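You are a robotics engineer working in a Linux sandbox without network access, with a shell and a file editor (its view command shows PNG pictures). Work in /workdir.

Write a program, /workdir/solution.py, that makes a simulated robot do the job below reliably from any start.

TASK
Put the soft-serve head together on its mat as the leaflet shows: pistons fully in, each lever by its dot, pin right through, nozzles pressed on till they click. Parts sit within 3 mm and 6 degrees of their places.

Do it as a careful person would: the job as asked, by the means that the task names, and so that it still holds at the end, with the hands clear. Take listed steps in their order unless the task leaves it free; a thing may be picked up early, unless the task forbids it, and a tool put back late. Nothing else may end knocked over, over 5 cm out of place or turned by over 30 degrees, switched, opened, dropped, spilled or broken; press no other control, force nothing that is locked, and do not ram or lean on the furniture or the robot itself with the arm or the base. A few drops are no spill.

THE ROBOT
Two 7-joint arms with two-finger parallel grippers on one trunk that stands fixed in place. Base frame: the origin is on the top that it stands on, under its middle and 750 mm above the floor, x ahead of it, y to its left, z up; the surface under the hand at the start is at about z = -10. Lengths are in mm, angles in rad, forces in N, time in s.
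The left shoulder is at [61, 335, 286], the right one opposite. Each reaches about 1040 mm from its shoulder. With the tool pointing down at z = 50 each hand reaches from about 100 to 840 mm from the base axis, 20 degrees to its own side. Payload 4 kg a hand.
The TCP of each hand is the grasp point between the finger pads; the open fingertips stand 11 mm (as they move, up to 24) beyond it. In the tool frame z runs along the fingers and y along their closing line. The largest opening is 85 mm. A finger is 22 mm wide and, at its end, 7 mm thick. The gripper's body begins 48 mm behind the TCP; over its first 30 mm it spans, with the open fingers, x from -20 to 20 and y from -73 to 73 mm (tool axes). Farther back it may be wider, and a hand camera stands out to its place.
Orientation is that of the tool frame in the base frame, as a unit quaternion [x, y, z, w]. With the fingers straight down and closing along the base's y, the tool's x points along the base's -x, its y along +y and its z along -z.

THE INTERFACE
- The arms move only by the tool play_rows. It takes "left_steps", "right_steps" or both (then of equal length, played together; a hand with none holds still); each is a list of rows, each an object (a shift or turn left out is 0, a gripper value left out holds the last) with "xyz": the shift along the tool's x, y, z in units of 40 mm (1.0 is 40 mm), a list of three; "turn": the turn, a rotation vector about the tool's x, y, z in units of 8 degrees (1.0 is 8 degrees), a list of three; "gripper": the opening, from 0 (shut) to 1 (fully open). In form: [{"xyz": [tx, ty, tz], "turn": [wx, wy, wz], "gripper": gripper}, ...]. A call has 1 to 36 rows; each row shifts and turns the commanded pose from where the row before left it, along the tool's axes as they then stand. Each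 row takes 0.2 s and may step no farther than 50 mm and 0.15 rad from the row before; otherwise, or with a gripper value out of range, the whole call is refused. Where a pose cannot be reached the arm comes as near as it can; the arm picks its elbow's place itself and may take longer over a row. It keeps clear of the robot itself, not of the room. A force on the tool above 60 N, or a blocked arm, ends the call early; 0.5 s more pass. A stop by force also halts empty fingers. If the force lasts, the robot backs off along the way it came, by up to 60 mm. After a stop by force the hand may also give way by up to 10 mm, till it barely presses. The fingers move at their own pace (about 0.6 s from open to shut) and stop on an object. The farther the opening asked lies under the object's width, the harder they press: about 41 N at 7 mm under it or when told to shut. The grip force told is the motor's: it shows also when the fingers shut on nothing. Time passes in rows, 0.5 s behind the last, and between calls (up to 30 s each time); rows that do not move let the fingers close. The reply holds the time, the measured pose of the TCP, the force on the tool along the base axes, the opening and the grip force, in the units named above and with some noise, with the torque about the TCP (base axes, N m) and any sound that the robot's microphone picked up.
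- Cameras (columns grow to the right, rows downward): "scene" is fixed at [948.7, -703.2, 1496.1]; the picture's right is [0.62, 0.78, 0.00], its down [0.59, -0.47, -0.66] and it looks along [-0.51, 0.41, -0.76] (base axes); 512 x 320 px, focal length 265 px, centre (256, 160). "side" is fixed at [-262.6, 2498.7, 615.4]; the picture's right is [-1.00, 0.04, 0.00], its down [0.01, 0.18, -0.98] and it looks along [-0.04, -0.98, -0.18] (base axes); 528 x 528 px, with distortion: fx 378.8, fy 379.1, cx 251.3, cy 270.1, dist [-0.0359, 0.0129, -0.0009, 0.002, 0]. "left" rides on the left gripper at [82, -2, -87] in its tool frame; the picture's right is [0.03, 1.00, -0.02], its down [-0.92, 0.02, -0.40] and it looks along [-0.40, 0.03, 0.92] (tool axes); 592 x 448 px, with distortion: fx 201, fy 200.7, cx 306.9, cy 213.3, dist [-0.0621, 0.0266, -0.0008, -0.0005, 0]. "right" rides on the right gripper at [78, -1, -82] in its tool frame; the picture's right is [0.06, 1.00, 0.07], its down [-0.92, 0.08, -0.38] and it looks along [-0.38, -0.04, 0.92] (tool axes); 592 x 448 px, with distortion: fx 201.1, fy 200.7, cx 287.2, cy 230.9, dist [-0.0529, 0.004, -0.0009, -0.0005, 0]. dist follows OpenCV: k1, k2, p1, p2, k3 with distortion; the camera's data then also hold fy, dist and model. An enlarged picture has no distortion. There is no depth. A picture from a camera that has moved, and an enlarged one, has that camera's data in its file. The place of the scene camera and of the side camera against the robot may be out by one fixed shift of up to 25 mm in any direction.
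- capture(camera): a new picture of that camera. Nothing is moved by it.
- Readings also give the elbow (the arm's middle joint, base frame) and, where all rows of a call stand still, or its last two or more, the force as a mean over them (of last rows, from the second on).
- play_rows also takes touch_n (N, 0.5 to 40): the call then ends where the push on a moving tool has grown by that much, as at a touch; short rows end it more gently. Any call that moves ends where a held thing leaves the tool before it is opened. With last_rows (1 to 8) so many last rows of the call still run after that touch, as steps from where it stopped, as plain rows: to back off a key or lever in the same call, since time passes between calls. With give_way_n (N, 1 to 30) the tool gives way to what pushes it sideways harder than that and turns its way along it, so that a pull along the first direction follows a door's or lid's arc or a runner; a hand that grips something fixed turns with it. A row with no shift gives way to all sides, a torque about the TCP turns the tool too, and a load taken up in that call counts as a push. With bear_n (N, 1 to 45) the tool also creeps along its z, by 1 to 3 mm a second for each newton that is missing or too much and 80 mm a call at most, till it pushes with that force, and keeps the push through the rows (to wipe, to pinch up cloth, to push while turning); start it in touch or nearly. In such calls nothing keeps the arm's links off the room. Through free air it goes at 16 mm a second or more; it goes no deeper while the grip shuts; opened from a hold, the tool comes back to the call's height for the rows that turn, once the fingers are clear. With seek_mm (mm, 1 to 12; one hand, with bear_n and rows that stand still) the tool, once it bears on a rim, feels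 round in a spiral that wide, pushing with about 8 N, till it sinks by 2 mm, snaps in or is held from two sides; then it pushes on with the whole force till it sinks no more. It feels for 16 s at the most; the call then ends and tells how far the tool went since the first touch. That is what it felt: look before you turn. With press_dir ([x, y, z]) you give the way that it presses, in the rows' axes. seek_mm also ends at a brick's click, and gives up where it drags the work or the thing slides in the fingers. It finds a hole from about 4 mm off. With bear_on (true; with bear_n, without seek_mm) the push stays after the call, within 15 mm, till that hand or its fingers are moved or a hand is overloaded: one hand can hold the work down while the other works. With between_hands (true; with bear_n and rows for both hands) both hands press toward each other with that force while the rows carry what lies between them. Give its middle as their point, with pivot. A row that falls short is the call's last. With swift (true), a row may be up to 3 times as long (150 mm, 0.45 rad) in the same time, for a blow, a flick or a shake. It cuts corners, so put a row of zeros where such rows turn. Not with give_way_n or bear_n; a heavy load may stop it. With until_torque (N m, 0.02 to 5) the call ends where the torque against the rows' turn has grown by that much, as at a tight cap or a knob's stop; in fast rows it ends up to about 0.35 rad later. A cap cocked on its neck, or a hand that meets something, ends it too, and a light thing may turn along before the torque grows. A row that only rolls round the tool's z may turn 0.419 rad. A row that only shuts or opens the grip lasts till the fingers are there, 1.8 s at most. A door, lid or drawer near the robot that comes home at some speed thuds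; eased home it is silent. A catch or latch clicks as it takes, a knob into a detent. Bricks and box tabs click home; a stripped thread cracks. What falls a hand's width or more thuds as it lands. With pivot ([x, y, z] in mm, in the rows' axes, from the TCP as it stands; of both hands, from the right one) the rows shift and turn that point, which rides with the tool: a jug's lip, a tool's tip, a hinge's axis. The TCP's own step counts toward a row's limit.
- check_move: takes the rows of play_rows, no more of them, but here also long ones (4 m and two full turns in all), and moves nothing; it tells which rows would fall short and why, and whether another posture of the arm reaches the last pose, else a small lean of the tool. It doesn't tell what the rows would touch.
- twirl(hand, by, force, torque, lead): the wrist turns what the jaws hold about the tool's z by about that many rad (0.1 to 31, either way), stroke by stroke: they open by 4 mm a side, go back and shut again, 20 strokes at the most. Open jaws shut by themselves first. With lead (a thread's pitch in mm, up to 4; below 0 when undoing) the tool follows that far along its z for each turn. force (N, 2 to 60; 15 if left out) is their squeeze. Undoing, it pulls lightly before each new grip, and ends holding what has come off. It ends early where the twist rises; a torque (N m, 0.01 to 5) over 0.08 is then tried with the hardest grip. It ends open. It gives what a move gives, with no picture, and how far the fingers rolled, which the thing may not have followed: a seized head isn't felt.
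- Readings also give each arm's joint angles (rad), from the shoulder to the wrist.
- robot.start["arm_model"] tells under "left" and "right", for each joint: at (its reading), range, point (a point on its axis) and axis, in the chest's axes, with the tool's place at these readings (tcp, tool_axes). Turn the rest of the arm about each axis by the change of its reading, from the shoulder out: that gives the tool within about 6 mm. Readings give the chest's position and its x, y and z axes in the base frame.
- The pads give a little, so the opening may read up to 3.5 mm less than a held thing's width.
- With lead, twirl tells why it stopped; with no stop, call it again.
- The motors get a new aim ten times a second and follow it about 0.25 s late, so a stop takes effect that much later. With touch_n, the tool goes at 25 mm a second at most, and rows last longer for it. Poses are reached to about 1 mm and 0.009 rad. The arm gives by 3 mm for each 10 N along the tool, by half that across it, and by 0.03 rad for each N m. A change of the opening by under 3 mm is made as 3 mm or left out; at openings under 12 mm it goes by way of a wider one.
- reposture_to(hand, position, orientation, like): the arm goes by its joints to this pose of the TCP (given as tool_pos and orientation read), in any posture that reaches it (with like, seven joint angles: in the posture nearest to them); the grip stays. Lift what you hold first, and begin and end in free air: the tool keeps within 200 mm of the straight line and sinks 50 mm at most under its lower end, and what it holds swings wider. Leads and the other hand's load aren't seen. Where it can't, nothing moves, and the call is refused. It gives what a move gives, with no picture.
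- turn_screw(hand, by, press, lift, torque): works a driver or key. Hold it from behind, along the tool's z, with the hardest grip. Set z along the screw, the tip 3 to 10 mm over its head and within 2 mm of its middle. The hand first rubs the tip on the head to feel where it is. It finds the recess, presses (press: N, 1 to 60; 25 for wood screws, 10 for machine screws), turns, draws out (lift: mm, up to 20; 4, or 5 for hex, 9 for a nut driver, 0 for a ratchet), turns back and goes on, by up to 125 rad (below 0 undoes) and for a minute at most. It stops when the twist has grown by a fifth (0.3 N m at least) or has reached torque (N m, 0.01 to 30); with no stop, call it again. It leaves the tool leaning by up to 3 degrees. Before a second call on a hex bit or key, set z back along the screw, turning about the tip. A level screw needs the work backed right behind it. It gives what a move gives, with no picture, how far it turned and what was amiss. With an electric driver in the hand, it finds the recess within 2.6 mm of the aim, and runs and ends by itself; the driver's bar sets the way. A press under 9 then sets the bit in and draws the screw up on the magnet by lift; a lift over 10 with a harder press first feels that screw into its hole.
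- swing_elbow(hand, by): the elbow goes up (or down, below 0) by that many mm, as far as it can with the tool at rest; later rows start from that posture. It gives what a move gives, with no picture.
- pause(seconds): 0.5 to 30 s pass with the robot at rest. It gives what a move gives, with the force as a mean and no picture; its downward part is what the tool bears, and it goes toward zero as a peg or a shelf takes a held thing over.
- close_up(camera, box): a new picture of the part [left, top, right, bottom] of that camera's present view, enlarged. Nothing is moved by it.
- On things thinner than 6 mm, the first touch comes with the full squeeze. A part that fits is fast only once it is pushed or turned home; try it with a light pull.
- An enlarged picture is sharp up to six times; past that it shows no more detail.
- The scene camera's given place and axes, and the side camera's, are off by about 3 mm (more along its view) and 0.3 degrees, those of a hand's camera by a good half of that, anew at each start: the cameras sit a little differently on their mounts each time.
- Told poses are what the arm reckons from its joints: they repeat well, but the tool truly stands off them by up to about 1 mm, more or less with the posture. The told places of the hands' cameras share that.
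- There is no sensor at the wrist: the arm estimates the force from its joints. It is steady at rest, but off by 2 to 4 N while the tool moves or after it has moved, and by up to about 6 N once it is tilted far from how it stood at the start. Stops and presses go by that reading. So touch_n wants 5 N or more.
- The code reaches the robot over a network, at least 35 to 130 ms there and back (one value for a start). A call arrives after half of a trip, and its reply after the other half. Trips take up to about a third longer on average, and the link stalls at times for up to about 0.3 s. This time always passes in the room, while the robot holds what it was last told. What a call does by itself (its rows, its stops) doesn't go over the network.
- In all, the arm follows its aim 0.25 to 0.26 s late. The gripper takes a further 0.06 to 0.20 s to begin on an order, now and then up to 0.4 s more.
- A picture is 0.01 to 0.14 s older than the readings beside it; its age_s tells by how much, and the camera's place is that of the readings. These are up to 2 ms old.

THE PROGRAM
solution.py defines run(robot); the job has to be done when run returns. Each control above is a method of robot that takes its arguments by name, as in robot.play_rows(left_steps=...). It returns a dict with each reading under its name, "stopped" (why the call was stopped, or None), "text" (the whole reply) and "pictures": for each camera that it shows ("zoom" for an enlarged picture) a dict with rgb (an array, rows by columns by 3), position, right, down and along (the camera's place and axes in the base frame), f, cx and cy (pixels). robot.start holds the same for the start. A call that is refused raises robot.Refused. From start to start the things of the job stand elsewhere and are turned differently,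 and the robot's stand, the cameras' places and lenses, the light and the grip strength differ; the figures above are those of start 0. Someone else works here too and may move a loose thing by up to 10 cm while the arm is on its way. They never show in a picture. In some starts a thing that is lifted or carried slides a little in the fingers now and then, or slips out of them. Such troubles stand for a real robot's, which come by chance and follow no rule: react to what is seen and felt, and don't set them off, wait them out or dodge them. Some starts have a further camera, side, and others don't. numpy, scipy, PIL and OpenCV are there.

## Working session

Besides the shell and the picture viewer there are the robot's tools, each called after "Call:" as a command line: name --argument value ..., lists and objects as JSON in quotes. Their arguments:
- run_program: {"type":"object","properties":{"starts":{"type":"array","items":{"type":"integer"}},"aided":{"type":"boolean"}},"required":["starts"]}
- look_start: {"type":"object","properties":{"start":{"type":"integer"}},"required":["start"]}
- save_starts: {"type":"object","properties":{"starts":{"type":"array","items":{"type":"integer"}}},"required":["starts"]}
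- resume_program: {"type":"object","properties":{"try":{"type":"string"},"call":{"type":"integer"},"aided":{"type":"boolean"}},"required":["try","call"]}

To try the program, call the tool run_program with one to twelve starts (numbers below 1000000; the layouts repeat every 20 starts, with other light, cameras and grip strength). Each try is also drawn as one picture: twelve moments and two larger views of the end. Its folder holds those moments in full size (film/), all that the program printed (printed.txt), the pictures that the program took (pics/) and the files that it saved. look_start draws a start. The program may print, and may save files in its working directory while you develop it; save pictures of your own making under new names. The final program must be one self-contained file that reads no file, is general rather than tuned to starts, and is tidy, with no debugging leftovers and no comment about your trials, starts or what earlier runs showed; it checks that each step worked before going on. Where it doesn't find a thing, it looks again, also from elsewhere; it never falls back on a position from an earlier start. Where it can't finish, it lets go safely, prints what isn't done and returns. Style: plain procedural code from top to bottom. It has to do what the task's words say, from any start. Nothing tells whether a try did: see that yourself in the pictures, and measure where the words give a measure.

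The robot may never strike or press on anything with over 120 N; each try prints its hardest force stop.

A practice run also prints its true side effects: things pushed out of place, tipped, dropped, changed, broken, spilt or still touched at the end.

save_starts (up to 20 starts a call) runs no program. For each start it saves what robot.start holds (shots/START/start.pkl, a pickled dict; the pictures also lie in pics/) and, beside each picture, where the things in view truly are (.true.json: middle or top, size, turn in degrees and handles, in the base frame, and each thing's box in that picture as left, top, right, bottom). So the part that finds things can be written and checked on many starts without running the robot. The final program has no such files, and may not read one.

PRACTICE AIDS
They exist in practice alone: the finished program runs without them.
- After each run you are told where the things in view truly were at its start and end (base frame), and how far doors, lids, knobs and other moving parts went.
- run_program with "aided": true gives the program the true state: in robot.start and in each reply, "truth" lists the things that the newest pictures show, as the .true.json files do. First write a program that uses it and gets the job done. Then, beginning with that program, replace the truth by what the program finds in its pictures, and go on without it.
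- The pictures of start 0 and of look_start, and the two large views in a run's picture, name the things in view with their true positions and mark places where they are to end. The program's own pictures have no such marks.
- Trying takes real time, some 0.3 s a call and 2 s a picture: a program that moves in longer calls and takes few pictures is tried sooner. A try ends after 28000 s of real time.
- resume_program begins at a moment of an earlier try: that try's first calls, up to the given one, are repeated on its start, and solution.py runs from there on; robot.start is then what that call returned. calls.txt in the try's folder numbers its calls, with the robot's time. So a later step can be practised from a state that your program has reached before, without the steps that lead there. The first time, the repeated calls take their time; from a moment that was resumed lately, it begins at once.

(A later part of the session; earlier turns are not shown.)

```bash
cd /workdir && ls src dev && wc -l src/*.py dev/trace.py dev/x3.py && cat runs/012_start1/log.txt | cut -c1-220 | head -150
```

```text
dev:
base.py
blk1.pkl
cal.pkl
ds.py
e1.py
g1.pkl
g18.pkl
k0.py
meas.py
meas2.py
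meas3.py
mont.py
ortho.py
sh.py
t_find.py
t_pad.py
tf.sh
tl.py
trace.py
x1.py
x2.py
x3.py
xcommon.py

src:
10_geometry.py
20_shapes.py
30_vision.py
40_arms.py
50_finding.py
60_planning.py
70_handling.py
80_job.py
85_survey.py
  221 src/10_geometry.py
  121 src/20_shapes.py
  135 src/30_vision.py
  280 src/40_arms.py
  304 src/50_finding.py
  204 src/60_planning.py
  161 src/70_handling.py
   37 src/80_job.py
   69 src/85_survey.py
   76 dev/trace.py
   37 dev/x3.py
 1645 total
  28.8 #10 c1 .  find_level  block [view view] -> True
  28.8 #10 c2 .  find_level  leaflet [view view] -> True
  35.1 #13 c2 .  watch  left [ 548.72 -105.22   16.05] -> True
  38.2 #15 c2 .  watch  right [ 548.72 -105.22   16.05] -> True
  45.2 #17 c2 .  watch  left [ 548.72 -105.22   16.05] -> True
  51.9 #19 c3 .  watch  right [ 548.72 -105.22   16.05] -> True
  51.9 #20 c9  block <[ 549.5 -103.1  -15.1] z[-0.  0.  1.] x[1.   0.01 0.  ]> 163.4 0.22 err[ -1.42  10.02 -19.79] {'left': array([-0.19,  0.16,  0.07, -0.  ,  0.  ,  0.  ]), 'right': array([ 0.18, -0.44, -1.57,  0.  , 
  51.9 #20 c9  search  list5 [577.04 187.18 -15.12] 
  61.3 #21 c9 .  watch  left [577.04 187.18 -21.12] -> True
  61.3 #22 c10 .  find_level  piston board [view] -> True
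  66.1 #29 c10 .  watch  left [577.04 187.18 -21.12] -> True
  66.1 #30 c10 .  find_level  piston board [view view] -> True
  66.1 #31 c13 .  recognise piston 0.36 [25, 31] <[493.7 258.5  30.7] z[-0.35 -0.93 -0.09] x[-0.22 -0.01  0.97]> err[1.76 2.32 1.52]
  66.1 #32 c15 .  recognise piston 0.06 [23, 32] None 
  66.1 #33 c17 .  recognise piston 0.34 [24, 33] <[558.4 236.7  30.7] z[-0.32 -0.94 -0.09] x[-0.03 -0.09  1.  ]> err[1.36 2.14 1.45]
  66.1 #34 c19 .  recognise pin 0.30 [27, 34] None 
  83.5 #37 c19 .  watch  left [577.04 187.18 -21.12] -> True
  83.5 #38 c19 .  find_level  piston board [view view view] -> True
  83.5 #39 c21 .  recognise piston 0.31 [32, 39] <[621.6 215.   29.4] z[-0.28 -0.96 -0.08] x[-0.06 -0.07  1.  ]> err[0.78 1.75 0.48]
  83.5 #41 c23 .  recognise pin 0.26 [27, 41] None 
  92.3 #43 c23 .  watch  left [577.04 187.18 -21.12] -> True
  92.3 #44 c24 .  find_level  piston board list4 -> True
  92.3 #45 c26 .  recognise pin 0.20 [34, 45] None 
  92.3 #45 c28 .  recognise pin 0.32 [27, 45] <[488.9 313.4  34.1] z[ 0.95 -0.29 -0.09] x[ 0.09 -0.02  1.  ]> err[-4.24  3.46  1.35]
  92.3 #45 c28  search  list9 [ 582.02 -392.8   -15.12] 
  99.6 #46 c28 .  watch  right [ 582.02 -392.8   -21.12] -> True
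  99.6 #47 c29 .  find_level  lever board [view] -> True
 105.0 #60 c29 .  watch  right [ 582.02 -392.8   -21.12] -> True
 105.0 #61 c29 .  find_level  lever board [view view] -> True
 105.0 #62 c31 .  recognise nozzle 0.34 [48, 62] <[ 655.7 -353.1   13.1] z[-0.13  0.37  0.92] x[-0.45 -0.85  0.28]> err[ 2.28  2.07 -2.49]
 105.0 #63 c32 .  recognise nozzle 0.27 [50, 63] None 
 105.0 #64 c33 .  recognise nozzle 0.21 [51, 64] None 
 105.0 #65 c34 .  recognise nozzle 0.49 [49, 65] <[ 583.9 -349.9   24.7] z[ 0.21  0.97 -0.09] x[0.03 0.08 1.  ]> err[ 0.32  1.15 -2.24]
 105.0 #67 c36 .  recognise stopper 0.14 [53, 67] None 
 105.0 #68 c37 .  recognise stopper 0.30 [54, 68] <[ 462.1 -465.1   -7.9] z[-0.01 -0.01  1.  ] x[1.   0.06 0.01]> err[ -9.11 -10.35 -15.69]
 105.0 #69 c41 .  recognise brown lever 0.41 [55, 69] <[ 472.6 -386.9   16.6] z[-0.96  0.21 -0.19] x[ 0.2   0.   -0.98]> err[-1.14  1.38 -3.2 ]
 105.0 #70 c47 .  recognise yellow lever 0.35 [56, 70] <[ 618.2 -467.6   12.7] z[ 0.89 -0.46  0.04] x[ 0.03 -0.03 -1.  ]> err[ 1.68 -0.63 -2.19]
 105.0 #71 c51 .  recognise pink lever 0.30 [59, 71] None 
 105.0 #71 c56 .  recognise pink lever 0.25 [57, 71] None 
 141.0 #72 c56 .  watch  right [ 582.02 -392.8   -21.12] -> True
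 141.0 #73 c56 .  find_level  lever board [view view view] -> True
 141.0 #74 c57 .  recognise nozzle 0.20 [63, 74] None 
 141.0 #74 c59 .  recognise nozzle 0.31 [50, 74] <[ 500.4 -323.2   20.7] z[ 0.99 -0.15  0.02] x[-0.01  0.04  1.  ]> err[-1.39  0.16 -5.11]
 141.0 #75 c60 .  recognise stopper 0.38 [53, 75] <[ 589.3 -424.9    3.5] z[0.02 0.03 1.  ] x[ 1.   -0.   -0.02]> err[-1.38 -3.37 -4.38]
 141.0 #76 c66 .  recognise pink lever 0.10 [71, 76] None 
 141.0 #76 c71 .  recognise pink lever 0.36 [57, 76] <[ 580.7 -490.6   23.6] z[-0.01 -0.01  1.  ] x[-0.85  0.53 -0.  ]> err[-1.13 -3.76 -4.91]
 141.0 #76 c71  missing []
 141.0 #76 c71  pick_up  piston 
 141.0 #76 c72 .  best_pick  piston -> {hand=right tool=<[18.3  0.  86.6] z[-1.  0. -0.] x[ 0.  0. -1.]> width=21.66 opening=37.66}
 141.0 #76 c72 .  stand_aside  left 
 163.2 #77 c72 .  stand_aside -> True
 174.4 #81 c72 .  follow piston True 0.47 [81] 9 moved [-0.79 -0.16 -3.48] 1.3deg err[ 0.57  1.98 -2.03] seat[ 11.27 -19.67 368.85] tilt[-19.42   6.46]
 177.8 #84 c72 . .  glide right (25,) {'touch_n': 12} off [1.01 0.1  1.17] F [ 0.7  0.8 -1.7] 
 178.8 #85 c72 .  close_on  right piston -> False
 178.8 #85 c72 .  let_go  right 37.66 
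 181.7 #87 c72 .  LOSE the piston didn't come between the fingers
 181.7 #87 c72  SETBACK the piston didn't come between the fingers
 181.7 #87 c72  pick_up  nozzle 
 181.7 #87 c72 .  best_pick  nozzle -> {hand=right tool=<[14.8  0.  12.8] z[-1.  0. -0.] x[-0.  0.  1.]> width=29.53 opening=45.53}
 187.8 #91 c72 .  follow nozzle True 0.59 [91] 9 moved [-2.2  -1.97 -2.46] 0.4deg err[-1.88 -0.82 -4.7 ] 
 191.1 #94 c72 . .  glide right (25,) {'touch_n': 12} off [-1.23  0.61 -1.06] F [ 0.2  0.  -1.8] 
 192.8 #95 c72 .  close_on  right nozzle -> False
 192.8 #95 c72 .  let_go  right 45.53 
 195.2 #97 c72 .  LOSE the nozzle didn't come between the fingers
 195.2 #97 c72  SETBACK the nozzle didn't come between the fingers
 195.2 #97 c72  pick_up  stopper 
 195.2 #97 c72 .  best_pick  stopper -> {hand=right tool=<[ 0.   0.  43.1] z[ 0.  0. -1.] x[-0.26  0.97  0.  ]> width=15.75 opening=31.75}
 201.3 #101 c72 .  follow stopper False 0.17 [101] 9 moved [0. 0. 0.] 0.0deg err[-10.11  -9.35 -15.69] 
 201.3 #101 c72 .  LOSE the stopper is no longer where it lay
 201.3 #101 c72  SETBACK the stopper is no longer where it lay
 201.3 #101 c72  pick_up  yellow lever 
 201.3 #101 c73 .  best_pick  yellow lever -> {hand=right tool=<[-18.5   0.   39.4] z[ 1. -0. -0.] x[ 0. -0.  1.]> width=16.73 opening=32.73}
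 213.9 #106 c73 .  follow yellow lever True 0.64 [106] 9 moved [-2.44  1.53 -3.75] 3.1deg err[-1.76  0.89 -5.94] 
 217.5 #109 c73 . .  glide right (25,) {'touch_n': 12} off [0.35 0.69 3.83] F [-2.8  1.5  3.4] 
 218.7 #110 c73 .  close_on  right yellow lever -> True
 218.7 #110 c73 .  grab right 15.6
 220.1 #111 c73  pick_up -> right
 220.1 #112 c74  follow yellow lever True 0.63 [112] 1 moved [ 0.56  0.61 -2.41] 0.7deg err[-0.98  1.05 -4.03] 
 220.1 #112 c74  hand_over  right yellow lever 
 234.9 #117 c74 .  follow yellow lever True 0.58 [117] 1 moved [ 1.31 -4.27  2.22] 3.3deg err[-1.62 -2.81 -0.93] 
 237.3 #119 c74 . .  glide left (25,) {'touch_n': 12} off [-0.53 -0.44  0.55] F [ 1.6  3.5 -1.9] 
 238.4 #120 c74 .  close_on  left yellow lever -> True
 238.4 #120 c74 .  grab left 15.6
 238.4 #120 c74 .  let_go  right 29.60 
 240.8 #122 c74  hand_over -> left
 240.8 #123 c74  follow yellow lever True 0.53 [123] 1 moved [-1.16 -0.06  0.62] 1.3deg err[-2.31 -2.45 -1.16] 
 240.8 #123 c74  {roll=<[0. 0. 0.] z[0. 0. 1.] x[1. 0. 0.]> short=0.00}
 240.8 #123 c74  stand_aside  right 
 248.4 #124 c74  stand_aside -> True
 260.4 #128 c75  watch  right [549.51 -79.03  62.46] -> True
 260.4 #128 c75  aim  left yellow lever {roll=<[0. 0. 0.] z[0. 0. 1.] x[1. 0. 0.]> short=0.00} [right] 
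 260.4 #130 c75 .  follow block True 0.31 [129] 25 moved [-4.43 -3.93  0.49] 0.2deg err[ -5.84   6.1  -19.3 ] 
 260.4 #130 c75 .  follow yellow lever False 0.24 [129, 130] 1 moved [0. 0. 0.] 0.0deg err[-0.55  2.8  -2.89] seat[ 4.77  4.19 24.93] tilt[ 0.09 -0.04] roll0.1
 260.4 #130 c78 .  follow yellow lever False 0.27 [129, 130] 715 moved [0. 0. 0.] 0.0deg err[-0.55  2.8  -2.89] seat[ 4.77  4.19 24.93] tilt[ 0.09 -0.04] roll0.1
 260.4 #130 c78  SETBACK the yellow lever doesn't sit in the fingers as thought
 260.4 #130 c78  lay_down  left yellow lever 
 269.9 #133 c78 .  HEARD reposture_to {} stopped (left hand): the arm was blocked; the commanded pose is now the measured one
 271.8 #133 c78 .  stand_aside  right 
 277.1 #134 c78 .  stand_aside -> True
 277.1 #135 c78 .  HEARD reposture_to {} stopped (left hand): the arm was blocked (hand on something outside); the commanded pose is now the measured one
```

```bash
cd /workdir && cat src/10_geometry.py src/20_shapes.py
```

```text
"""Puts the soft-serve head together: pistons, nozzles, stoppers, levers and pin.

Things are found by fitting the edges of their shapes to the hand cameras' pictures.
Lengths are in mm. A pose is a 4 x 4 matrix in the base frame.
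"""
import collections
import functools
import itertools
from types import SimpleNamespace as Record

import cv2
import numpy as np
from scipy.spatial.transform import Rotation

X, Y, Z = np.eye(3)
DEG = np.pi / 180


# ---------------------------------------------------------------- poses

def norm(v):
    return np.linalg.norm(v, axis=-1)


def unit(v):
    v = np.asarray(v, float)
    return v / np.maximum(norm(v), 1e-9)[..., None]


def dot(a, b):
    return (a * b).sum(-1)


def turn(vector):
    return Rotation.from_rotvec(vector).as_matrix()


def turn_between(a, b):
    """Rotation vector, in base axes, that turns pose a like pose b."""
    return Rotation.from_matrix(b[:3, :3] @ a[:3, :3].T).as_rotvec()


def frame(origin=(0, 0, 0), axes=np.eye(3)):
    pose = np.eye(4)
    pose[:3, :3], pose[:3, 3] = axes, origin
    return pose


def axes_along(z, x):
    """Axes with the given z whose x lies as near as it can to the given one."""
    z = unit(z)
    y = np.cross(z, x)
    y = unit(y if norm(y) > 1e-6 else np.cross(z, np.roll(x, 1)))
    return np.stack([np.cross(y, z), y, z], 1)


def inverse(pose):
    return frame(-pose[:3, :3].T @ pose[:3, 3], pose[:3, :3].T)


def apply(pose, points):
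    return np.asarray(points, float) @ pose[:3, :3].T + pose[:3, 3]


def shifted(pose, shift):
    return frame(pose[:3, 3] + shift, pose[:3, :3])


def advanced(pose, distance):
    """The pose, or each of many, moved along its own z."""
    return pose @ frame(distance * Z)


def turned(pose, vector, pivot):
    return frame(pivot, turn(vector)) @ shifted(pose, -pivot)


def heading(angle):
    return np.array([np.cos(angle), np.sin(angle), 0.0])


# ---------------------------------------------------------------- shapes

def shape(edges=(), walls=(), hulls=(), skin=()):
    """A shape is known by samples.

    edges: place, direction and the normals of the two faces that meet there.
    walls: centre, axis, radius and taper of round surfaces.
    hulls: the planes of convex pieces.  skin: points all over it.
    """
    hulls = list(hulls)
    return Record(edges=np.reshape(edges, (-1, 12)), walls=np.reshape(walls, (-1, 8)),
                  hulls=hulls, skin=np.reshape(skin, (-1, 3)),
                  planes=np.vstack(hulls + [np.zeros((0, 4))]),
                  firsts=np.cumsum([0] + [len(hull) for hull in hulls])[:-1])


def join(pieces):
    return shape(np.vstack([p.edges for p in pieces]), np.vstack([p.walls for p in pieces]),
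                 [hull for p in pieces for hull in p.hulls], np.vstack([p.skin for p in pieces]))


def placed(form, pose, scale=1.0):
    """The shape scaled about its origin and then moved to a pose."""
    axes, origin = pose[:3, :3], pose[:3, 3]
    edges = (form.edges.reshape(-1, 3) @ axes.T).reshape(-1, 12)
    edges[:, :3] = scale * edges[:, :3] + origin
    walls = np.c_[apply(pose, scale * form.walls[:, :3]), form.walls[:, 3:6] @ axes.T,
                  scale * form.walls[:, 6], form.walls[:, 7]]
    hulls = [np.c_[h[:, :3] @ axes.T, scale * h[:, 3] + h[:, :3] @ axes.T @ origin]
             for h in form.hulls]
    return shape(edges, walls, hulls, apply(pose, scale * form.skin))


def fractions(length, spacing):
    count = max(1, int(length / spacing + 0.37))
    return (np.arange(count)[:, None] + 0.5) / count


def spokes(count):
    angles = 2 * np.pi * np.arange(count) / count
    return np.c_[np.cos(angles), np.sin(angles), np.zeros(count)]


def box(xs, ys, zs, spacing=2.5):
    spans = np.sort(np.array([xs, ys, zs], float), axis=1)
    sizes, axes = spans[:, 1] - spans[:, 0], np.eye(3)
    edges = []
    for (a, b, c), i, j in itertools.product([(0, 1, 2), (1, 2, 0), (2, 0, 1)], (0, 1), (0, 1)):
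        steps = spans[a, 0] + sizes[a] * fractions(sizes[a], spacing)
        points = steps * axes[a] + spans[b, i] * axes[b] + spans[c, j] * axes[c]
        rest = np.r_[axes[a], (2 * i - 1) * axes[b], (2 * j - 1) * axes[c]]
        edges.append(np.c_[points, np.tile(rest, (len(points), 1))])
    ticks = [np.linspace(*span, 2 + int(size / spacing / 1.5)) for span, size in zip(spans, sizes)]
    grid = np.stack(np.meshgrid(*ticks), -1).reshape(-1, 3)
    skin = grid[((grid == spans[:, 0]) | (grid == spans[:, 1])).any(1)]
    hull = np.c_[np.r_[-axes, axes], np.r_[-spans[:, 0], spans[:, 1]]]
    return shape(np.vstack(edges), hulls=[hull], skin=skin)


def circle(centre, normal, radius):
    """A dot or the mouth of a hole on a flat face."""
    out = spokes(20)
    up = np.tile(Z, (20, 1))
    flat = shape(np.c_[radius * out, np.cross(Z, out), up, up])
    return placed(flat, frame(centre, axes_along(normal, X)))


def lathe(profile, spacing=2.0):
    """A round body about z, from (z, radius) pairs with z rising."""
    profile = np.array(profile, float)
    closed = np.r_[[[profile[0, 0], 0]], profile, [[profile[-1, 0], 0]]]
    runs = unit(np.diff(closed, axis=0))
    out, sides = spokes(24), spokes(12)
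    edges, walls, hulls, skin = [], [], [], [closed[[0, -1], :1] * Z]
    for (z, radius), below, above in zip(profile, runs, runs[1:]):
        edges.append(np.c_[radius * out + z * Z, np.cross(Z, out),
                           below[0] * out - below[1] * Z, above[0] * out - above[1] * Z])
        skin.append(radius * out + z * Z)
    for (z0, r0), (z1, r1) in zip(profile, profile[1:]):
        if z1 > z0:
            taper = (r1 - r0) / (z1 - z0)
            for z in z0 + (z1 - z0) * fractions(z1 - z0, spacing)[:, 0]:
                walls.append([0, 0, z, 0, 0, 1, r0 + taper * (z - z0), taper])
            for z in z0 + (z1 - z0) * fractions(z1 - z0, 2 * spacing)[:, 0]:
                skin.append((r0 + taper * (z - z0)) * sides + z * Z)
            mantle = np.c_[sides - taper * Z, np.full(12, 0.98 * r0 - taper * z0)]
            hulls.append(np.r_[mantle / np.hypot(1, taper), [[0, 0, -1, -z0], [0, 0, 1, z1]]])
    return shape(np.vstack(edges), walls, hulls, np.vstack(skin))


def middle(form, pose):
    return apply(pose, (form.skin.min(0) + form.skin.max(0)) / 2)


def lowest(form, pose):
    return (form.skin @ pose[2, :3]).min() + pose[2, 3]


def distance_to(form, pose, points):
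    """How far points lie outside a shape, at least; below 0 they are inside."""
    heights = apply(inverse(pose), points) @ form.planes[:, :3].T - form.planes[:, 3]
    return np.maximum.reduceat(heights, form.firsts, axis=1).min(1)


def hides(form, pose, eye, points):
    """Which of the points the shape hides from the eye."""
    into = inverse(pose)
    normals, offsets = form.planes[:, :3], form.planes[:, 3] - 0.4
    near = apply(into, points) @ normals.T - offsets
    far = apply(into, eye) @ normals.T - offsets
    crossing = near / (near - far + 1e-9)
    enters = np.maximum.reduceat(np.where(near > far, crossing, 0), form.firsts, axis=1)
    leaves = np.minimum.reduceat(np.where(near > far, 1, crossing), form.firsts, axis=1)
    return ((np.maximum(enters, 0) < leaves) & (leaves < 1)).any(1)


def outline(form, pose, eye):
    """Places, directions and weights of a shape's edges as seen from the eye."""
    eye = apply(inverse(pose), eye)
    edges, walls = form.edges, form.walls
    view = unit(eye - edges[:, :3])
    first, second = dot(view, edges[:, 6:9]), dot(view, edges[:, 9:])
    flatness = dot(edges[:, 6:9], edges[:, 9:])
    crease = np.where(flatness > 0.999, first > 0.2, np.where(flatness < 0.5, 0.4, 0.1))
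    weights = np.where(np.minimum(first, second) > 0, crease, np.maximum(first, second) > 0)
    centre, axis, radius, taper = walls[:, :3], walls[:, 3:6], walls[:, 6:7], walls[:, 7:]
    height = dot(eye - centre, axis)[:, None]
    across = eye - centre - height * axis
    cosine = (radius + taper * height) / np.maximum(norm(across)[:, None], 1e-6)
    sine = np.sqrt(np.maximum(1 - cosine ** 2, 0))
    points, directions, weights = [edges[:, :3]], [edges[:, 3:6]], [weights]
    for side in (-1, 1):
        out = cosine * unit(across) + side * sine * np.cross(axis, unit(across))
        points.append(centre + radius * out)
        directions.append(axis + taper * out)
        weights.append(1.0 * (sine[:, 0] > 0.1))
    return (apply(pose, np.vstack(points)), np.vstack(directions) @ pose[:3, :3].T,
            np.concatenate(weights))


# ---------------------------------------------------------------- the things, at nominal size
# Block: x runs along the row of bores, y from the spouts to the bores' mouths, z up from its foot.
# Parts: z runs from the end that goes in first (a lever: from its hub's foot) to the outer end.

STATIONS = (-52, 0, 52)
COLOURS = ("brown", "yellow", "pink")


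def block_shape():
    pieces = [box((-83, 83), (-36, 36), (0, 48), 3)]
    for side in (-1, 1):
        pieces.append(circle((26 * side, -15, 48), Z, 5.2))
        for inner, outer in ((6.6, 45.4), (58.6, 74.9)):
            pieces += [box((inner * side, outer * side), (18.2, 35.9), (48, 67.7)),
                       circle((inner * side, 28, 59), -side * X, 3.6),
                       circle((outer * side, 28, 59), side * X, 3.6)]
    spout = lathe([(0, 11), (10, 11), (12, 9)])
    for x in STATIONS:
        pieces += [circle((x, -12, 48.1), Z, 7.5), circle((x, 36, 24), Y, 11.5),
                   circle((x, -48, 24), -Y, 6.5),
                   placed(spout, frame((x, -36, 24), axes_along(-Y, X)))]
    return join(pieces)


def lever_shape():
    return join([box((-5.8, 5.8), (-11.9, 15.9), (0.1, 21.9)), box((-5.8, 5.8), (16, 25.8), (7, 18.9)),
                 box((-5.8, 5.8), (18, 26), (-13, 7)), box((-4, 4), (20, 24), (-17, -16)),
                 circle((5.8, 4, 11), X, 4.2), circle((-5.8, 4, 11), -X, 4.2),
                 lathe([(22, 4), (33, 4), (33, 6.8), (37, 8.5), (71.2, 8.5), (75, 6)])])


def piston_shape():
    body = lathe([(0, 8.5), (2.5, 11), (69.7, 11), (69.7, 6), (81.3, 6), (81.3, 11), (93, 11),
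                  (94, 10)], 3)
    return join([body] + [shape(lathe([(z - 0.5, 11), (z + 0.5, 11)]).edges) for z in (9, 56)])


def lever_board_shape():
    pieces = [box((-130, 130), (-110, 110), (0, 9.5), 3.5), box((-60, 60), (-95, -71), (9.5, 32))]
    for x in (-75, 0, 75):
        pieces += [box((x - 12, x + 12), (-28, -2), (9.5, 30)), box((x - 15, x + 15), (55, 75), (9.5, 13))]
        for side in (-1, 1):
            pieces += [box((x + 6.7 * side, x + 12 * side), (-28, -2), (30, 40)),
                       box((x + 15.5 * side, x + 19.5 * side), (55, 75), (9.5, 25))]
    return join(pieces)


def piston_board_shape():
    pieces = [box((-130, 130), (-100, 100), (0, 9.5), 3.5)]
    for x, y, side in itertools.product((-75, 0, 75), (-22, -66), (-1, 1)):
        pieces.append(box((x + 11.4 * side, x + 15.7 * side), (y - 4, y + 4), (9.5, 26)))
    for x, side in itertools.product((-50, 50), (-1, 1)):
        pieces.append(box((x - 4, x + 4), (72 + 3.5 * side, 72 + 9.6 * side), (9.5, 29.5)))
    return join(pieces)


def leaflet_shape():
    """The sheet on its stand: it faces along x, with the middle of its foot at the origin."""
    return placed(box((-3, 0), (-210, 210), (0, 297), 10), frame(axes=turn(-27 * DEG * Y)))


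SHAPES = {
    "block": block_shape(),
    "piston": piston_shape(),
    "nozzle": join([lathe([(0, 15), (18, 15), (23, 9)]), circle((0, 0, 0), -Z, 11.5)]),
    "stopper": lathe([(0, 3.6), (2, 4.75), (19.3, 4.75), (19.3, 8), (33.4, 8), (34.9, 6.5)], 1.2),
    "lever": lever_shape(),
    "pin": join([lathe([(0, 0.6), (6, 2.8)], 0.5), lathe([(6, 2.8), (154, 2.8)], 5),
                 lathe([(154, 8), (169, 8), (170, 7)], 1)]),
    "lever board": lever_board_shape(),
    "piston board": piston_board_shape(),
    "leaflet": leaflet_shape(),
}


SURE = {"piston": 0.3, "nozzle": 0.3, "stopper": 0.3, "lever": 0.3, "pin": 0.3,
        "block": 0.15, "lever board": 0.15, "piston board": 0.15, "leaflet": 0.3}


def new_thing(kind, colour=None, scale=1.0, seat=None):
    """A thing of the job; its pose is None while it isn't known. A part's seat is in the block's frame."""
    return Record(kind=kind, colour=colour, scale=scale, form=placed(SHAPES[kind], np.eye(4), scale),
                  pose=None, seat=seat, seated=False)


def resize(thing, scale):
    thing.scale, thing.form = scale, placed(SHAPES[thing.kind], np.eye(4), scale)


def fingertip(gap):
    """How far the fingertips stand beyond the TCP at an opening."""
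    return np.sqrt(57.15 ** 2 - (gap / 2 - 5.8) ** 2) - 32.6


def pads_shape():
    """The open fingers' pads in the tool frame, with only their straight, free edges."""
    pads = join([box((-11, 11), (42.6 * side, 50.1 * side), (-26.3, 11.2), 1.5) for side in (-1, 1)])
    x, y, z = pads.edges[:, :3].T
    pads.edges = pads.edges[((abs(x) < 6) | (z < 6)) & ((abs(y) < 50) | (z > 0))]
    return pads


PADS = pads_shape()


@functools.cache
def gripper_shape(gap):
    half, tip = gap / 2, fingertip(gap)
    pieces = [box((-20, 20), (-42, 42), (-95, -48), 8), lathe([(-230, 42), (-150, 39), (-92, 39)], 8),
              box((-55, -30), (-18, 18), (-122, -78), 8), box((62, 102), (-25, 25), (-120, -76), 8),
              box((30, 70), (-15, 15), (-128, -98), 8), box((30, 74), (-48, 48), (-165, -132), 8)]
    for side in (-1, 1):
        pieces += [box((-11, 11), (side * half, side * (half + 7.5)), (tip - 38, tip)),
                   box((-8, 8), (side * (half + 7), side * (half + 13.5)), (tip - 40, tip - 6), 4),
                   box((-14, 14), (side * half, side * (half + 16)), (tip - 60, tip - 37), 4),
                   box((-14, 14), (side * (half + 14), side * (half + 34)), (-60, tip - 43), 4),
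                   box((-20, 20), (side * 8, side * (half + 14)), (-80, tip - 58), 6),
                   box((-14, 14), (side * 40, side * (62 + 0.3 * half)), (-95, -38), 6)]
    return join(pieces)
```

```bash
cd /workdir && cat src/30_vision.py src/40_arms.py
```

```text
# ---------------------------------------------------------------- pictures

def mounted(told, mount):
    """A camera's true pose, from the told one and its shift and turn on its mount."""
    return told @ frame(mount[:3], turn(mount[3:]))


def as_view(picture, mount=np.zeros(6), screens=()):
    """A picture with its camera's pose. Screens are (shape, pose) pairs that block the view."""
    axes = np.stack([picture["right"], picture["down"], picture["along"]], 1)
    told = frame(picture["position"], axes_along(axes[:, 2], axes[:, 0]))
    lens = np.array([[picture["f"], 0, picture["cx"] - 0.5],
                     [0, picture.get("fy", picture["f"]), picture["cy"] - 0.5], [0, 0, 1]])
    rgb = np.ascontiguousarray(picture["rgb"], np.uint8)
    if picture.get("dist") is not None:
        rgb = cv2.undistort(rgb, lens, np.array(picture["dist"], float))
    tone = cv2.GaussianBlur((rgb.astype(np.float32) / 255) ** 0.8, (0, 0), 0.9)
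    slopes = [cv2.Sobel(tone, cv2.CV_32F, *order, scale=0.125) for order in ((1, 0), (0, 1))]
    return Record(rgb=rgb, slopes=slopes, lens=lens, told=told, pose=mounted(told, mount),
                  screens=list(screens))


def project(view, points):
    local = apply(inverse(view.pose), points)
    return (local / np.maximum(local[..., 2:], 1.0)) @ view.lens[:2].T


def ray(view, pixels):
    pixels = np.asarray(pixels, float)
    flat = (pixels - view.lens[:2, 2]) / np.diag(view.lens)[:2]
    return unit(np.concatenate([flat, np.ones_like(flat[..., :1])], -1)) @ view.pose[:3, :3].T


def on_level(view, pixels, height):
    """Where the rays of pixels meet a level plane."""
    eye, rays = view.pose[:3, 3], ray(view, pixels)
    return eye + rays * (height - eye[2]) / np.minimum(rays[..., 2:], -1e-3)


def in_picture(view, pixels, border=3):
    size = np.array(view.rgb.shape[1::-1])
    return ((pixels > border) & (pixels < size - 1 - border)).all(-1)


def sample(image, pixels):
    pixels = np.asarray(pixels, np.float32)
    return cv2.remap(image, pixels[..., 0], pixels[..., 1], cv2.INTER_LINEAR)


def visible(view, points, screens):
    """Indices of the points that show in the view."""
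    keep = np.flatnonzero(in_picture(view, project(view, points)))
    for form, pose in list(screens) + view.screens:
        if len(keep) and form.hulls:
            keep = keep[~hides(form, pose, view.pose[:3, 3], points[keep])]
    return keep


def match_edges(view, form, pose, reach, screens=()):
    """Looks for the picture's edges within reach of those that the shape would show.

    Gives each edge point with the direction in which it was searched, how far off the
    picture's edge lies, how clear that is, and the size of a pixel there.
    """
    eye = view.pose[:3, 3]
    points, directions, weights = outline(form, pose, eye)
    index = np.flatnonzero(weights > 0)
    index = index[visible(view, points[index], [(form, pose), *screens])]
    if len(index) < 4:
        return None
    points, directions, weights = points[index], directions[index], weights[index]
    sideways = unit(np.cross(directions, points - eye))
    pixels = project(view, points)
    tangent = unit(project(view, points + 0.1 * directions) - pixels)
    normal = tangent[:, ::-1] * [-1, 1]
    pixel_size = 0.1 / dot(project(view, points + 0.1 * sideways) - pixels, normal)
    span = max(2.0, reach / np.median(np.abs(pixel_size)))
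    steps = np.arange(-int(span) - 2, int(span) + 3)
    track = pixels[:, None] + steps[:, None] * normal[:, None]
    along_u, along_v = (sample(slope, track) for slope in view.slopes)
    across = norm(along_u * normal[:, None, :1] + along_v * normal[:, None, 1:])
    askew = norm(along_u * tangent[:, None, :1] + along_v * tangent[:, None, 1:])
    before, here, after = across[:, :-2], across[:, 1:-1], across[:, 2:]
    strength = np.maximum(here - 2 * askew[:, 1:-1] - 0.003, 0) * (here >= before) * (here > after)
    best = (np.sqrt(strength) * np.exp(-0.7 * (steps[1:-1] / span) ** 2)).argmax(1)
    at = np.arange(len(points)), best
    fine = (after[at] - before[at]) / np.maximum(4 * here[at] - 2 * (before[at] + after[at]), 1e-6)
    return Record(index=index, points=points, sideways=sideways, weights=weights,
                  off=(steps[1:-1][best] + np.clip(fine, -0.5, 0.5)) * pixel_size,
                  clarity=strength[at] / (strength[at] + 0.012), pixel=np.abs(pixel_size))


def best_step(matches, slopes, reach, stiffness, rest=0.0):
    """Robust least squares: the change of the unknowns that brings the matched edges together."""
    step = np.zeros(len(stiffness))
    for _ in range(4):
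        left, right = np.diag(stiffness), np.multiply(stiffness, rest)
        for m, slope in zip(matches, slopes):
            misses = (m.off - slope @ step) / np.maximum(0.25 * reach, 0.6 * m.pixel)
            weighted = slope.T * m.weights * m.clarity / (0.04 + m.pixel ** 2) / (1 + misses ** 2)
            left, right = left + weighted @ slope, right + weighted @ m.off
        step = np.linalg.solve(left, right)
    return step


# How firmly a fit is held to its first guess, in shift and in turn.
FREE = (0.3, 0.3, 0.3, 300, 300, 300)
LEVEL = (0.3, 0.3, 0.3, 1e12, 1e12, 300)
CLOSE = (10, 10, 10, 8e3, 8e3, 8e3)
STANDING = (1, 1, 100, 1e12, 1e12, 300)


def fit_pose(views, form, pose, reaches, screens=(), hold=FREE):
    """Moves the shape till its edges lie on those in the views, looking ever less far for them."""
    total = np.zeros(6)
    for reach in reaches:
        matches = [m for view in views if (m := match_edges(view, form, pose, reach, screens))]
        centre = middle(form, pose)
        slopes = [np.c_[m.sideways, np.cross(m.points - centre, m.sideways)] for m in matches]
        step = best_step(matches, slopes, reach, hold, -total)
        pose, total = shifted(turned(pose, step[3:], centre), step[:3]), total + step
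    return pose


def edge_score(views, form, pose, reach=0.7, screens=()):
    """The share of the shape's edges that the views confirm."""
    found, wanted = 0.0, 5.0
    for view in views:
        if m := match_edges(view, form, pose, reach, screens):
            near = np.exp(-0.5 * (m.off / np.maximum(0.7 * reach, m.pixel)) ** 2)
            found += (m.weights * m.clarity * near).sum()
            wanted += m.weights.sum()
    return found / wanted


# ---------------------------------------------------------------- the arms' reach

HANDS = ("left", "right")
OTHER = {"left": "right", "right": "left"}
SIDE = {"left": 1, "right": -1}
UPPER_ARM, FOREARM, WRIST_TO_TCP = 420.8, 314.4, 309.5
LINK_RADIUS = 50
FULL_GAP = 85


def shoulder(hand):
    return np.array([60, 330 * SIDE[hand], 285.8])


def joint_signs(hand):
    side = SIDE[hand]
    return np.array([-side, 1, side, 1, side, 1, side])


def forward(hand, joints):
    """The tool's pose, the elbow and the wrist at these joint angles."""
    q = joints * joint_signs(hand)
    upper = turn(q[0] * Z) @ turn(q[1] * Y)
    fore = upper @ turn(q[2] * Z) @ turn(q[3] * Y)
    tool = fore @ turn(q[4] * Z) @ turn(q[5] * Y) @ turn((q[6] + np.pi) * Z)
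    elbow = shoulder(hand) + UPPER_ARM * upper[:, 2]
    wrist = elbow + FOREARM * fore[:, 2]
    return frame(wrist + WRIST_TO_TCP * tool[:, 2], tool), elbow, wrist


def postures(hand, poses):
    """Joint angles with a raised elbow for each pose, and their strain; inf is out of reach."""
    swings = np.array([0, 0.3, -0.3, 0.6, -0.6])
    count = len(poses)
    poses, swing = np.repeat(poses, len(swings), 0), np.tile(swings, count)[:, None]
    to_wrist = poses[:, :3, 3] - WRIST_TO_TCP * poses[:, :3, 2] - shoulder(hand)
    length, line = norm(to_wrist)[:, None], unit(to_wrist)
    up = unit(Z - line * line[:, 2:])
    along = np.minimum((UPPER_ARM ** 2 - FOREARM ** 2 + length ** 2) / (2 * length), UPPER_ARM)
    out = np.cos(swing) * up + np.sin(swing) * np.cross(up, line)
    upper = along * line + np.sqrt(np.maximum(UPPER_ARM ** 2 - along ** 2, 0)) * out
    angles, chain = [], Rotation.identity(len(poses))
    for link in (upper, to_wrist - upper, poses[:, :3, 2]):
        local = chain.inv().apply(unit(link))
        pair = np.c_[np.arctan2(local[:, 1], local[:, 0]), np.arccos(np.clip(local[:, 2], -1, 1))]
        angles.append(pair)
        chain = chain * Rotation.from_euler("ZY", pair)
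    local = chain.inv().apply(-poses[:, :3, 0])
    q = np.c_[np.hstack(angles), np.arctan2(local[:, 1], local[:, 0])]
    room = np.c_[q[:, 3] - 0.33, 2.45 - q[:, 3], q[:, 5] - 0.2, 1.97 - q[:, 5],
                 2.7 - np.abs(q[:, [0, 2, 4]]), 2.85 - np.abs(q[:, 6]), 1.6 - q[:, 1]]
    strain = 2 * swing[:, 0] ** 2 + (np.maximum(1 - room / 0.35, 0) ** 2).sum(1)
    strain = np.where(room.min(1) > 0, strain, np.inf).reshape(count, -1)
    best = np.arange(count), strain.argmin(1)
    return q.reshape(count, -1, 7)[best] * joint_signs(hand), strain[best]


def arm_spine(hand, tool, elbow):
    """Points along the middle of the arm, from the shoulder to the gripper's body."""
    joints = [shoulder(hand), elbow, apply(tool, -WRIST_TO_TCP * Z), apply(tool, -170 * Z)]
    return np.vstack([np.linspace(a, b, 9) for a, b in zip(joints, joints[1:])])


def tool_axes(camera_side, lean=0.0, toward=X):
    """Fingers down with the camera to one side, then with the wrist leant toward a direction."""
    return turn(lean * unit(np.cross(Z, toward))) @ axes_along(-Z, camera_side)


# ---------------------------------------------------------------- room to move

def tool_pose(cell, hand):
    return frame(cell.reading[hand + "_tool_pos"],
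                 Rotation.from_quat(cell.reading[hand + "_orientation"]).as_matrix())


def finger_gap(cell, hand):
    return cell.reading[hand + "_finger_gap"]


def gripper(cell, hand):
    """The hand's shape and pose as they are now."""
    return gripper_shape(round(finger_gap(cell, hand))), tool_pose(cell, hand)


def known(cell, but=()):
    return [t for t in cell.things if t.pose is not None and not any(t is b for b in but)]


def surroundings(cell, but=(), hand=None, near=None):
    """Points on the known things, or those near a pose, and for a hand on the other hand."""
    bodies = [(t.form, t.pose) for t in known(cell, but)]
    if hand:
        bodies.append(gripper(cell, OTHER[hand]))
    points = np.vstack([apply(pose, form.skin) for form, pose in bodies] + [np.zeros((0, 3))])
    return points if near is None else points[norm(points - near[:3, 3]) < 400]


def clearance(cell, form, pose, points, enough, floor=True):
    """The room that a shape has from the points and the table, counted up to enough."""
    room = min(enough, lowest(form, pose) - cell.table) if floor else enough
    local = apply(inverse(pose), points)
    near = ((local > form.skin.min(0) - enough) & (local < form.skin.max(0) + enough)).all(1)
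    return min(room, distance_to(form, pose, points[near]).min()) if near.any() else room


def arm_clearance(cell, hand, tool, joints, other_spine=None, leaflet=True):
    """The room that the arm's links have from the leaflet and from the other arm."""
    spine = arm_spine(hand, tool, forward(hand, joints)[1])
    room = np.inf
    if other_spine is not None:
        room = norm(spine[:, None] - other_spine).min() - 2 * LINK_RADIUS
    if leaflet and cell.leaflet.pose is not None:
        sheet = apply(cell.leaflet.pose, cell.leaflet.form.skin[::3])
        room = min(room, norm(spine[:, None] - sheet).min() - LINK_RADIUS)
    return room


def spine_now(cell, hand):
    return arm_spine(hand, tool_pose(cell, hand), np.array(cell.reading[hand + "_elbow"]))


def spare_room(cell, hand, tool, joints, points):
    """The room that arm, hand and load would have in a posture, counted up to 30."""
    room = min(clearance(cell, gripper(cell, hand)[0], tool, points, 30),
               arm_clearance(cell, hand, tool, joints, spine_now(cell, OTHER[hand])))
    if held := cell.held[hand]:
        room = min(room, clearance(cell, held.form, tool @ held.in_hand, points, 30))
    return room


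def way_is_free(cell, hand, corners, points):
    """Whether a way through these joint angles keeps clear, the more so away from its ends."""
    ends = np.array([tool_pose(cell, hand)[:3, 3], forward(hand, corners[-1])[0][:3, 3]])
    error = ends[0] - forward(hand, corners[0])[0][:3, 3]
    for leg, (first, last) in enumerate(zip(corners, corners[1:])):
        swept = np.abs((last - first) * [3, 3, 3, 2, 1.5, 1.5, 0.6]).max()
        for share in np.linspace(0, 1, 3 + int(swept / 0.1))[1:]:
            joints = first + share * (last - first)
            pose = shifted(forward(hand, joints)[0], error * (1 - share) * (leg == 0))
            wanted = min(30, 3 + 0.3 * norm(ends - pose[:3, 3]).min())
            if spare_room(cell, hand, pose, joints, points) < wanted:
                return False
    return True


# ---------------------------------------------------------------- moving

class Setback(Exception):
    """A step didn't work out; it may be tried again."""


def note(cell, reply):
    """Keeps a move's readings. A held part goes along with its hand, unless it has slipped out."""
    cell.reading = reply
    for hand, part in cell.held.items():
        if part:
            part.pose = tool_pose(cell, hand) @ part.in_hand
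            if finger_gap(cell, hand) < 0.3 * part.width:
                cell.held[hand] = None
                raise lose(part, "slipped out of the fingers")
    return reply


def glide(cell, hand, goal, speed=120, **stops):
    """Moves the tool straight to a pose. Tells why it was stopped, if it was."""
    start = tool_pose(cell, hand)
    shift = goal[:3, 3] - start[:3, 3]
    twist = start[:3, :3].T @ turn_between(start, goal)
    count = min(36, 1 + int(max(norm(shift) / (0.2 * speed), norm(twist) / 0.1)))
    rows = [{"xyz": (shift @ start[:3, :3] @ turn(twist * i / count) / count / 40).tolist(),
             "turn": (twist / count / (8 * DEG)).tolist()} for i in range(count)]
    return note(cell, cell.robot.play_rows(**{hand + "_steps": rows}, **stops))["stopped"]


def settle(cell, hand, goal):
    """Brings the tool exactly to a pose that it is near."""
    for _ in range(4):
        glide(cell, hand, goal, 40)
        if norm(tool_pose(cell, hand)[:3, 3] - goal[:3, 3]) < 0.25:
            break


def set_gap(cell, hand, gap):
    rows = [{"gripper": float(np.clip(gap / FULL_GAP, 0, 1))}]
    note(cell, cell.robot.play_rows(**{hand + "_steps": rows}))


def force_on(cell, hand):
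    return np.array(note(cell, cell.robot.pause(seconds=0.5))[hand + "_wrist_force"])


def swing_to(cell, hand, joints):
    pose = forward(hand, joints)[0]
    note(cell, cell.robot.reposture_to(
        hand=hand, position=pose[:3, 3].tolist(), like=joints.tolist(),
        orientation=Rotation.from_matrix(pose[:3, :3]).as_quat().tolist()))


def travel(cell, hand, goal):
    """Brings the tool to a pose in free air, going over what is in the way. Tells if it did."""
    joints, strain = postures(hand, [goal])
    if np.isinf(strain[0]):
        return False
    start, end = np.array(cell.reading[hand + "_joint angles"]), joints[0]
    points = surroundings(cell, [cell.held[hand]], hand)
    if spare_room(cell, hand, goal, end, points) < 3:
        return False
    lift = np.array([0, -1, 0, 0.3, 0, 0.3, 0])
    for first, last in ((0, 0), (0.12, 0), (0, 0.12), (0.12, 0.12), (0.25, 0), (0, 0.25),
                        (0.25, 0.25), (0.45, 0.45)):
        corners = [start] + [q + by * lift for q, by in ((start, first), (end, last)) if by] + [end]
        if way_is_free(cell, hand, corners, points):
            try:
                for corner in corners[1:]:
                    swing_to(cell, hand, corner)
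            except cell.robot.Refused:
                return False
            return norm(tool_pose(cell, hand)[:3, 3] - goal[:3, 3]) < 5
    return False


# ---------------------------------------------------------------- looking

def camera_in_tool(start, hand):
    tool = frame(start[hand + "_tool_pos"],
                 Rotation.from_quat(start[hand + "_orientation"]).as_matrix())
    return inverse(tool) @ as_view(start["pictures"][hand]).told


def hand_view(cell, hand, picture):
    view = as_view(picture, cell.mount[hand], [gripper(cell, h) for h in HANDS])
    view.hand, view.tool = hand, tool_pose(cell, hand)
    return view


def look(cell, hand):
    return hand_view(cell, hand, cell.robot.capture(camera=hand)["pictures"][hand])


def look_at(cell, hand, points, margin=8):
    """An enlarged view that just holds the points."""
    lens = cell.robot.start["pictures"][hand]
    size = np.array(lens["rgb"].shape[1::-1])
    local = apply(inverse(tool_pose(cell, hand) @ cell.camera[hand]), np.reshape(points, (-1, 3)))
    local = np.vstack([local + margin * step for step in (X, -X, Y, -Y)])
    flat = np.clip(local[:, :2] / np.maximum(local[:, 2:], 20), -1.5, 1.5)
    squared = dot(flat, flat)[:, None]
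    k1, k2 = lens.get("dist", (0, 0))[:2]
    pixels = lens["f"] * flat * (1 + k1 * squared + k2 * squared ** 2) + [lens["cx"], lens["cy"]]
    low, high = np.clip([pixels.min(0), pixels.max(0)], 0, size)
    half = size * np.clip(((high - low) / size).max(), 0.17, 0.9) / 2
    centre = np.clip((low + high) / 2, half, size - half)
    corners = np.round(np.r_[centre - half, centre + half]).astype(int).tolist()
    return hand_view(cell, hand, cell.robot.close_up(camera=hand, box=corners)["pictures"]["zoom"])


def slope_up(azimuth, elevation):
    return np.cos(elevation * DEG) * heading(azimuth * DEG) + np.sin(elevation * DEG) * Z


def joint_travel(cell, hand, joints):
    return np.abs(joints - cell.reading[hand + "_joint angles"]).max(-1)


def watch(cell, hand, target, side, distance, camera_side=np.zeros(3)):
    """Brings the hand's camera to see the target from about that side. Tells if it did."""
    sides = [unit(side)] + [slope_up(a, e) for e in (35, 50, 65, 80) for a in range(0, 360, 30)]
    sight = cell.camera[hand] @ frame(axes=axes_along([0, -0.2, 1], X))
    rolls = np.array([frame(axes=turn(a * DEG * Z)) @ inverse(sight) for a in range(0, 360, 30)])
    poses, costs = [], []
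    for toward, farther in itertools.product(sides, (1, 1.35, 1.8)):
        tools = frame(target + farther * distance * toward, axes_along(-toward, X)) @ rolls
        poses.append(tools)
        costs.append(3 * norm(toward - unit(side)) + 1.5 * farther - tools[:, :3, 0] @ camera_side)
    poses = np.vstack(poses)
    joints, strain = postures(hand, poses)
    costs = np.concatenate(costs) + strain + 0.3 * joint_travel(cell, hand, joints)
    return any(travel(cell, hand, poses[i]) for i in np.argsort(costs)[:150])
```

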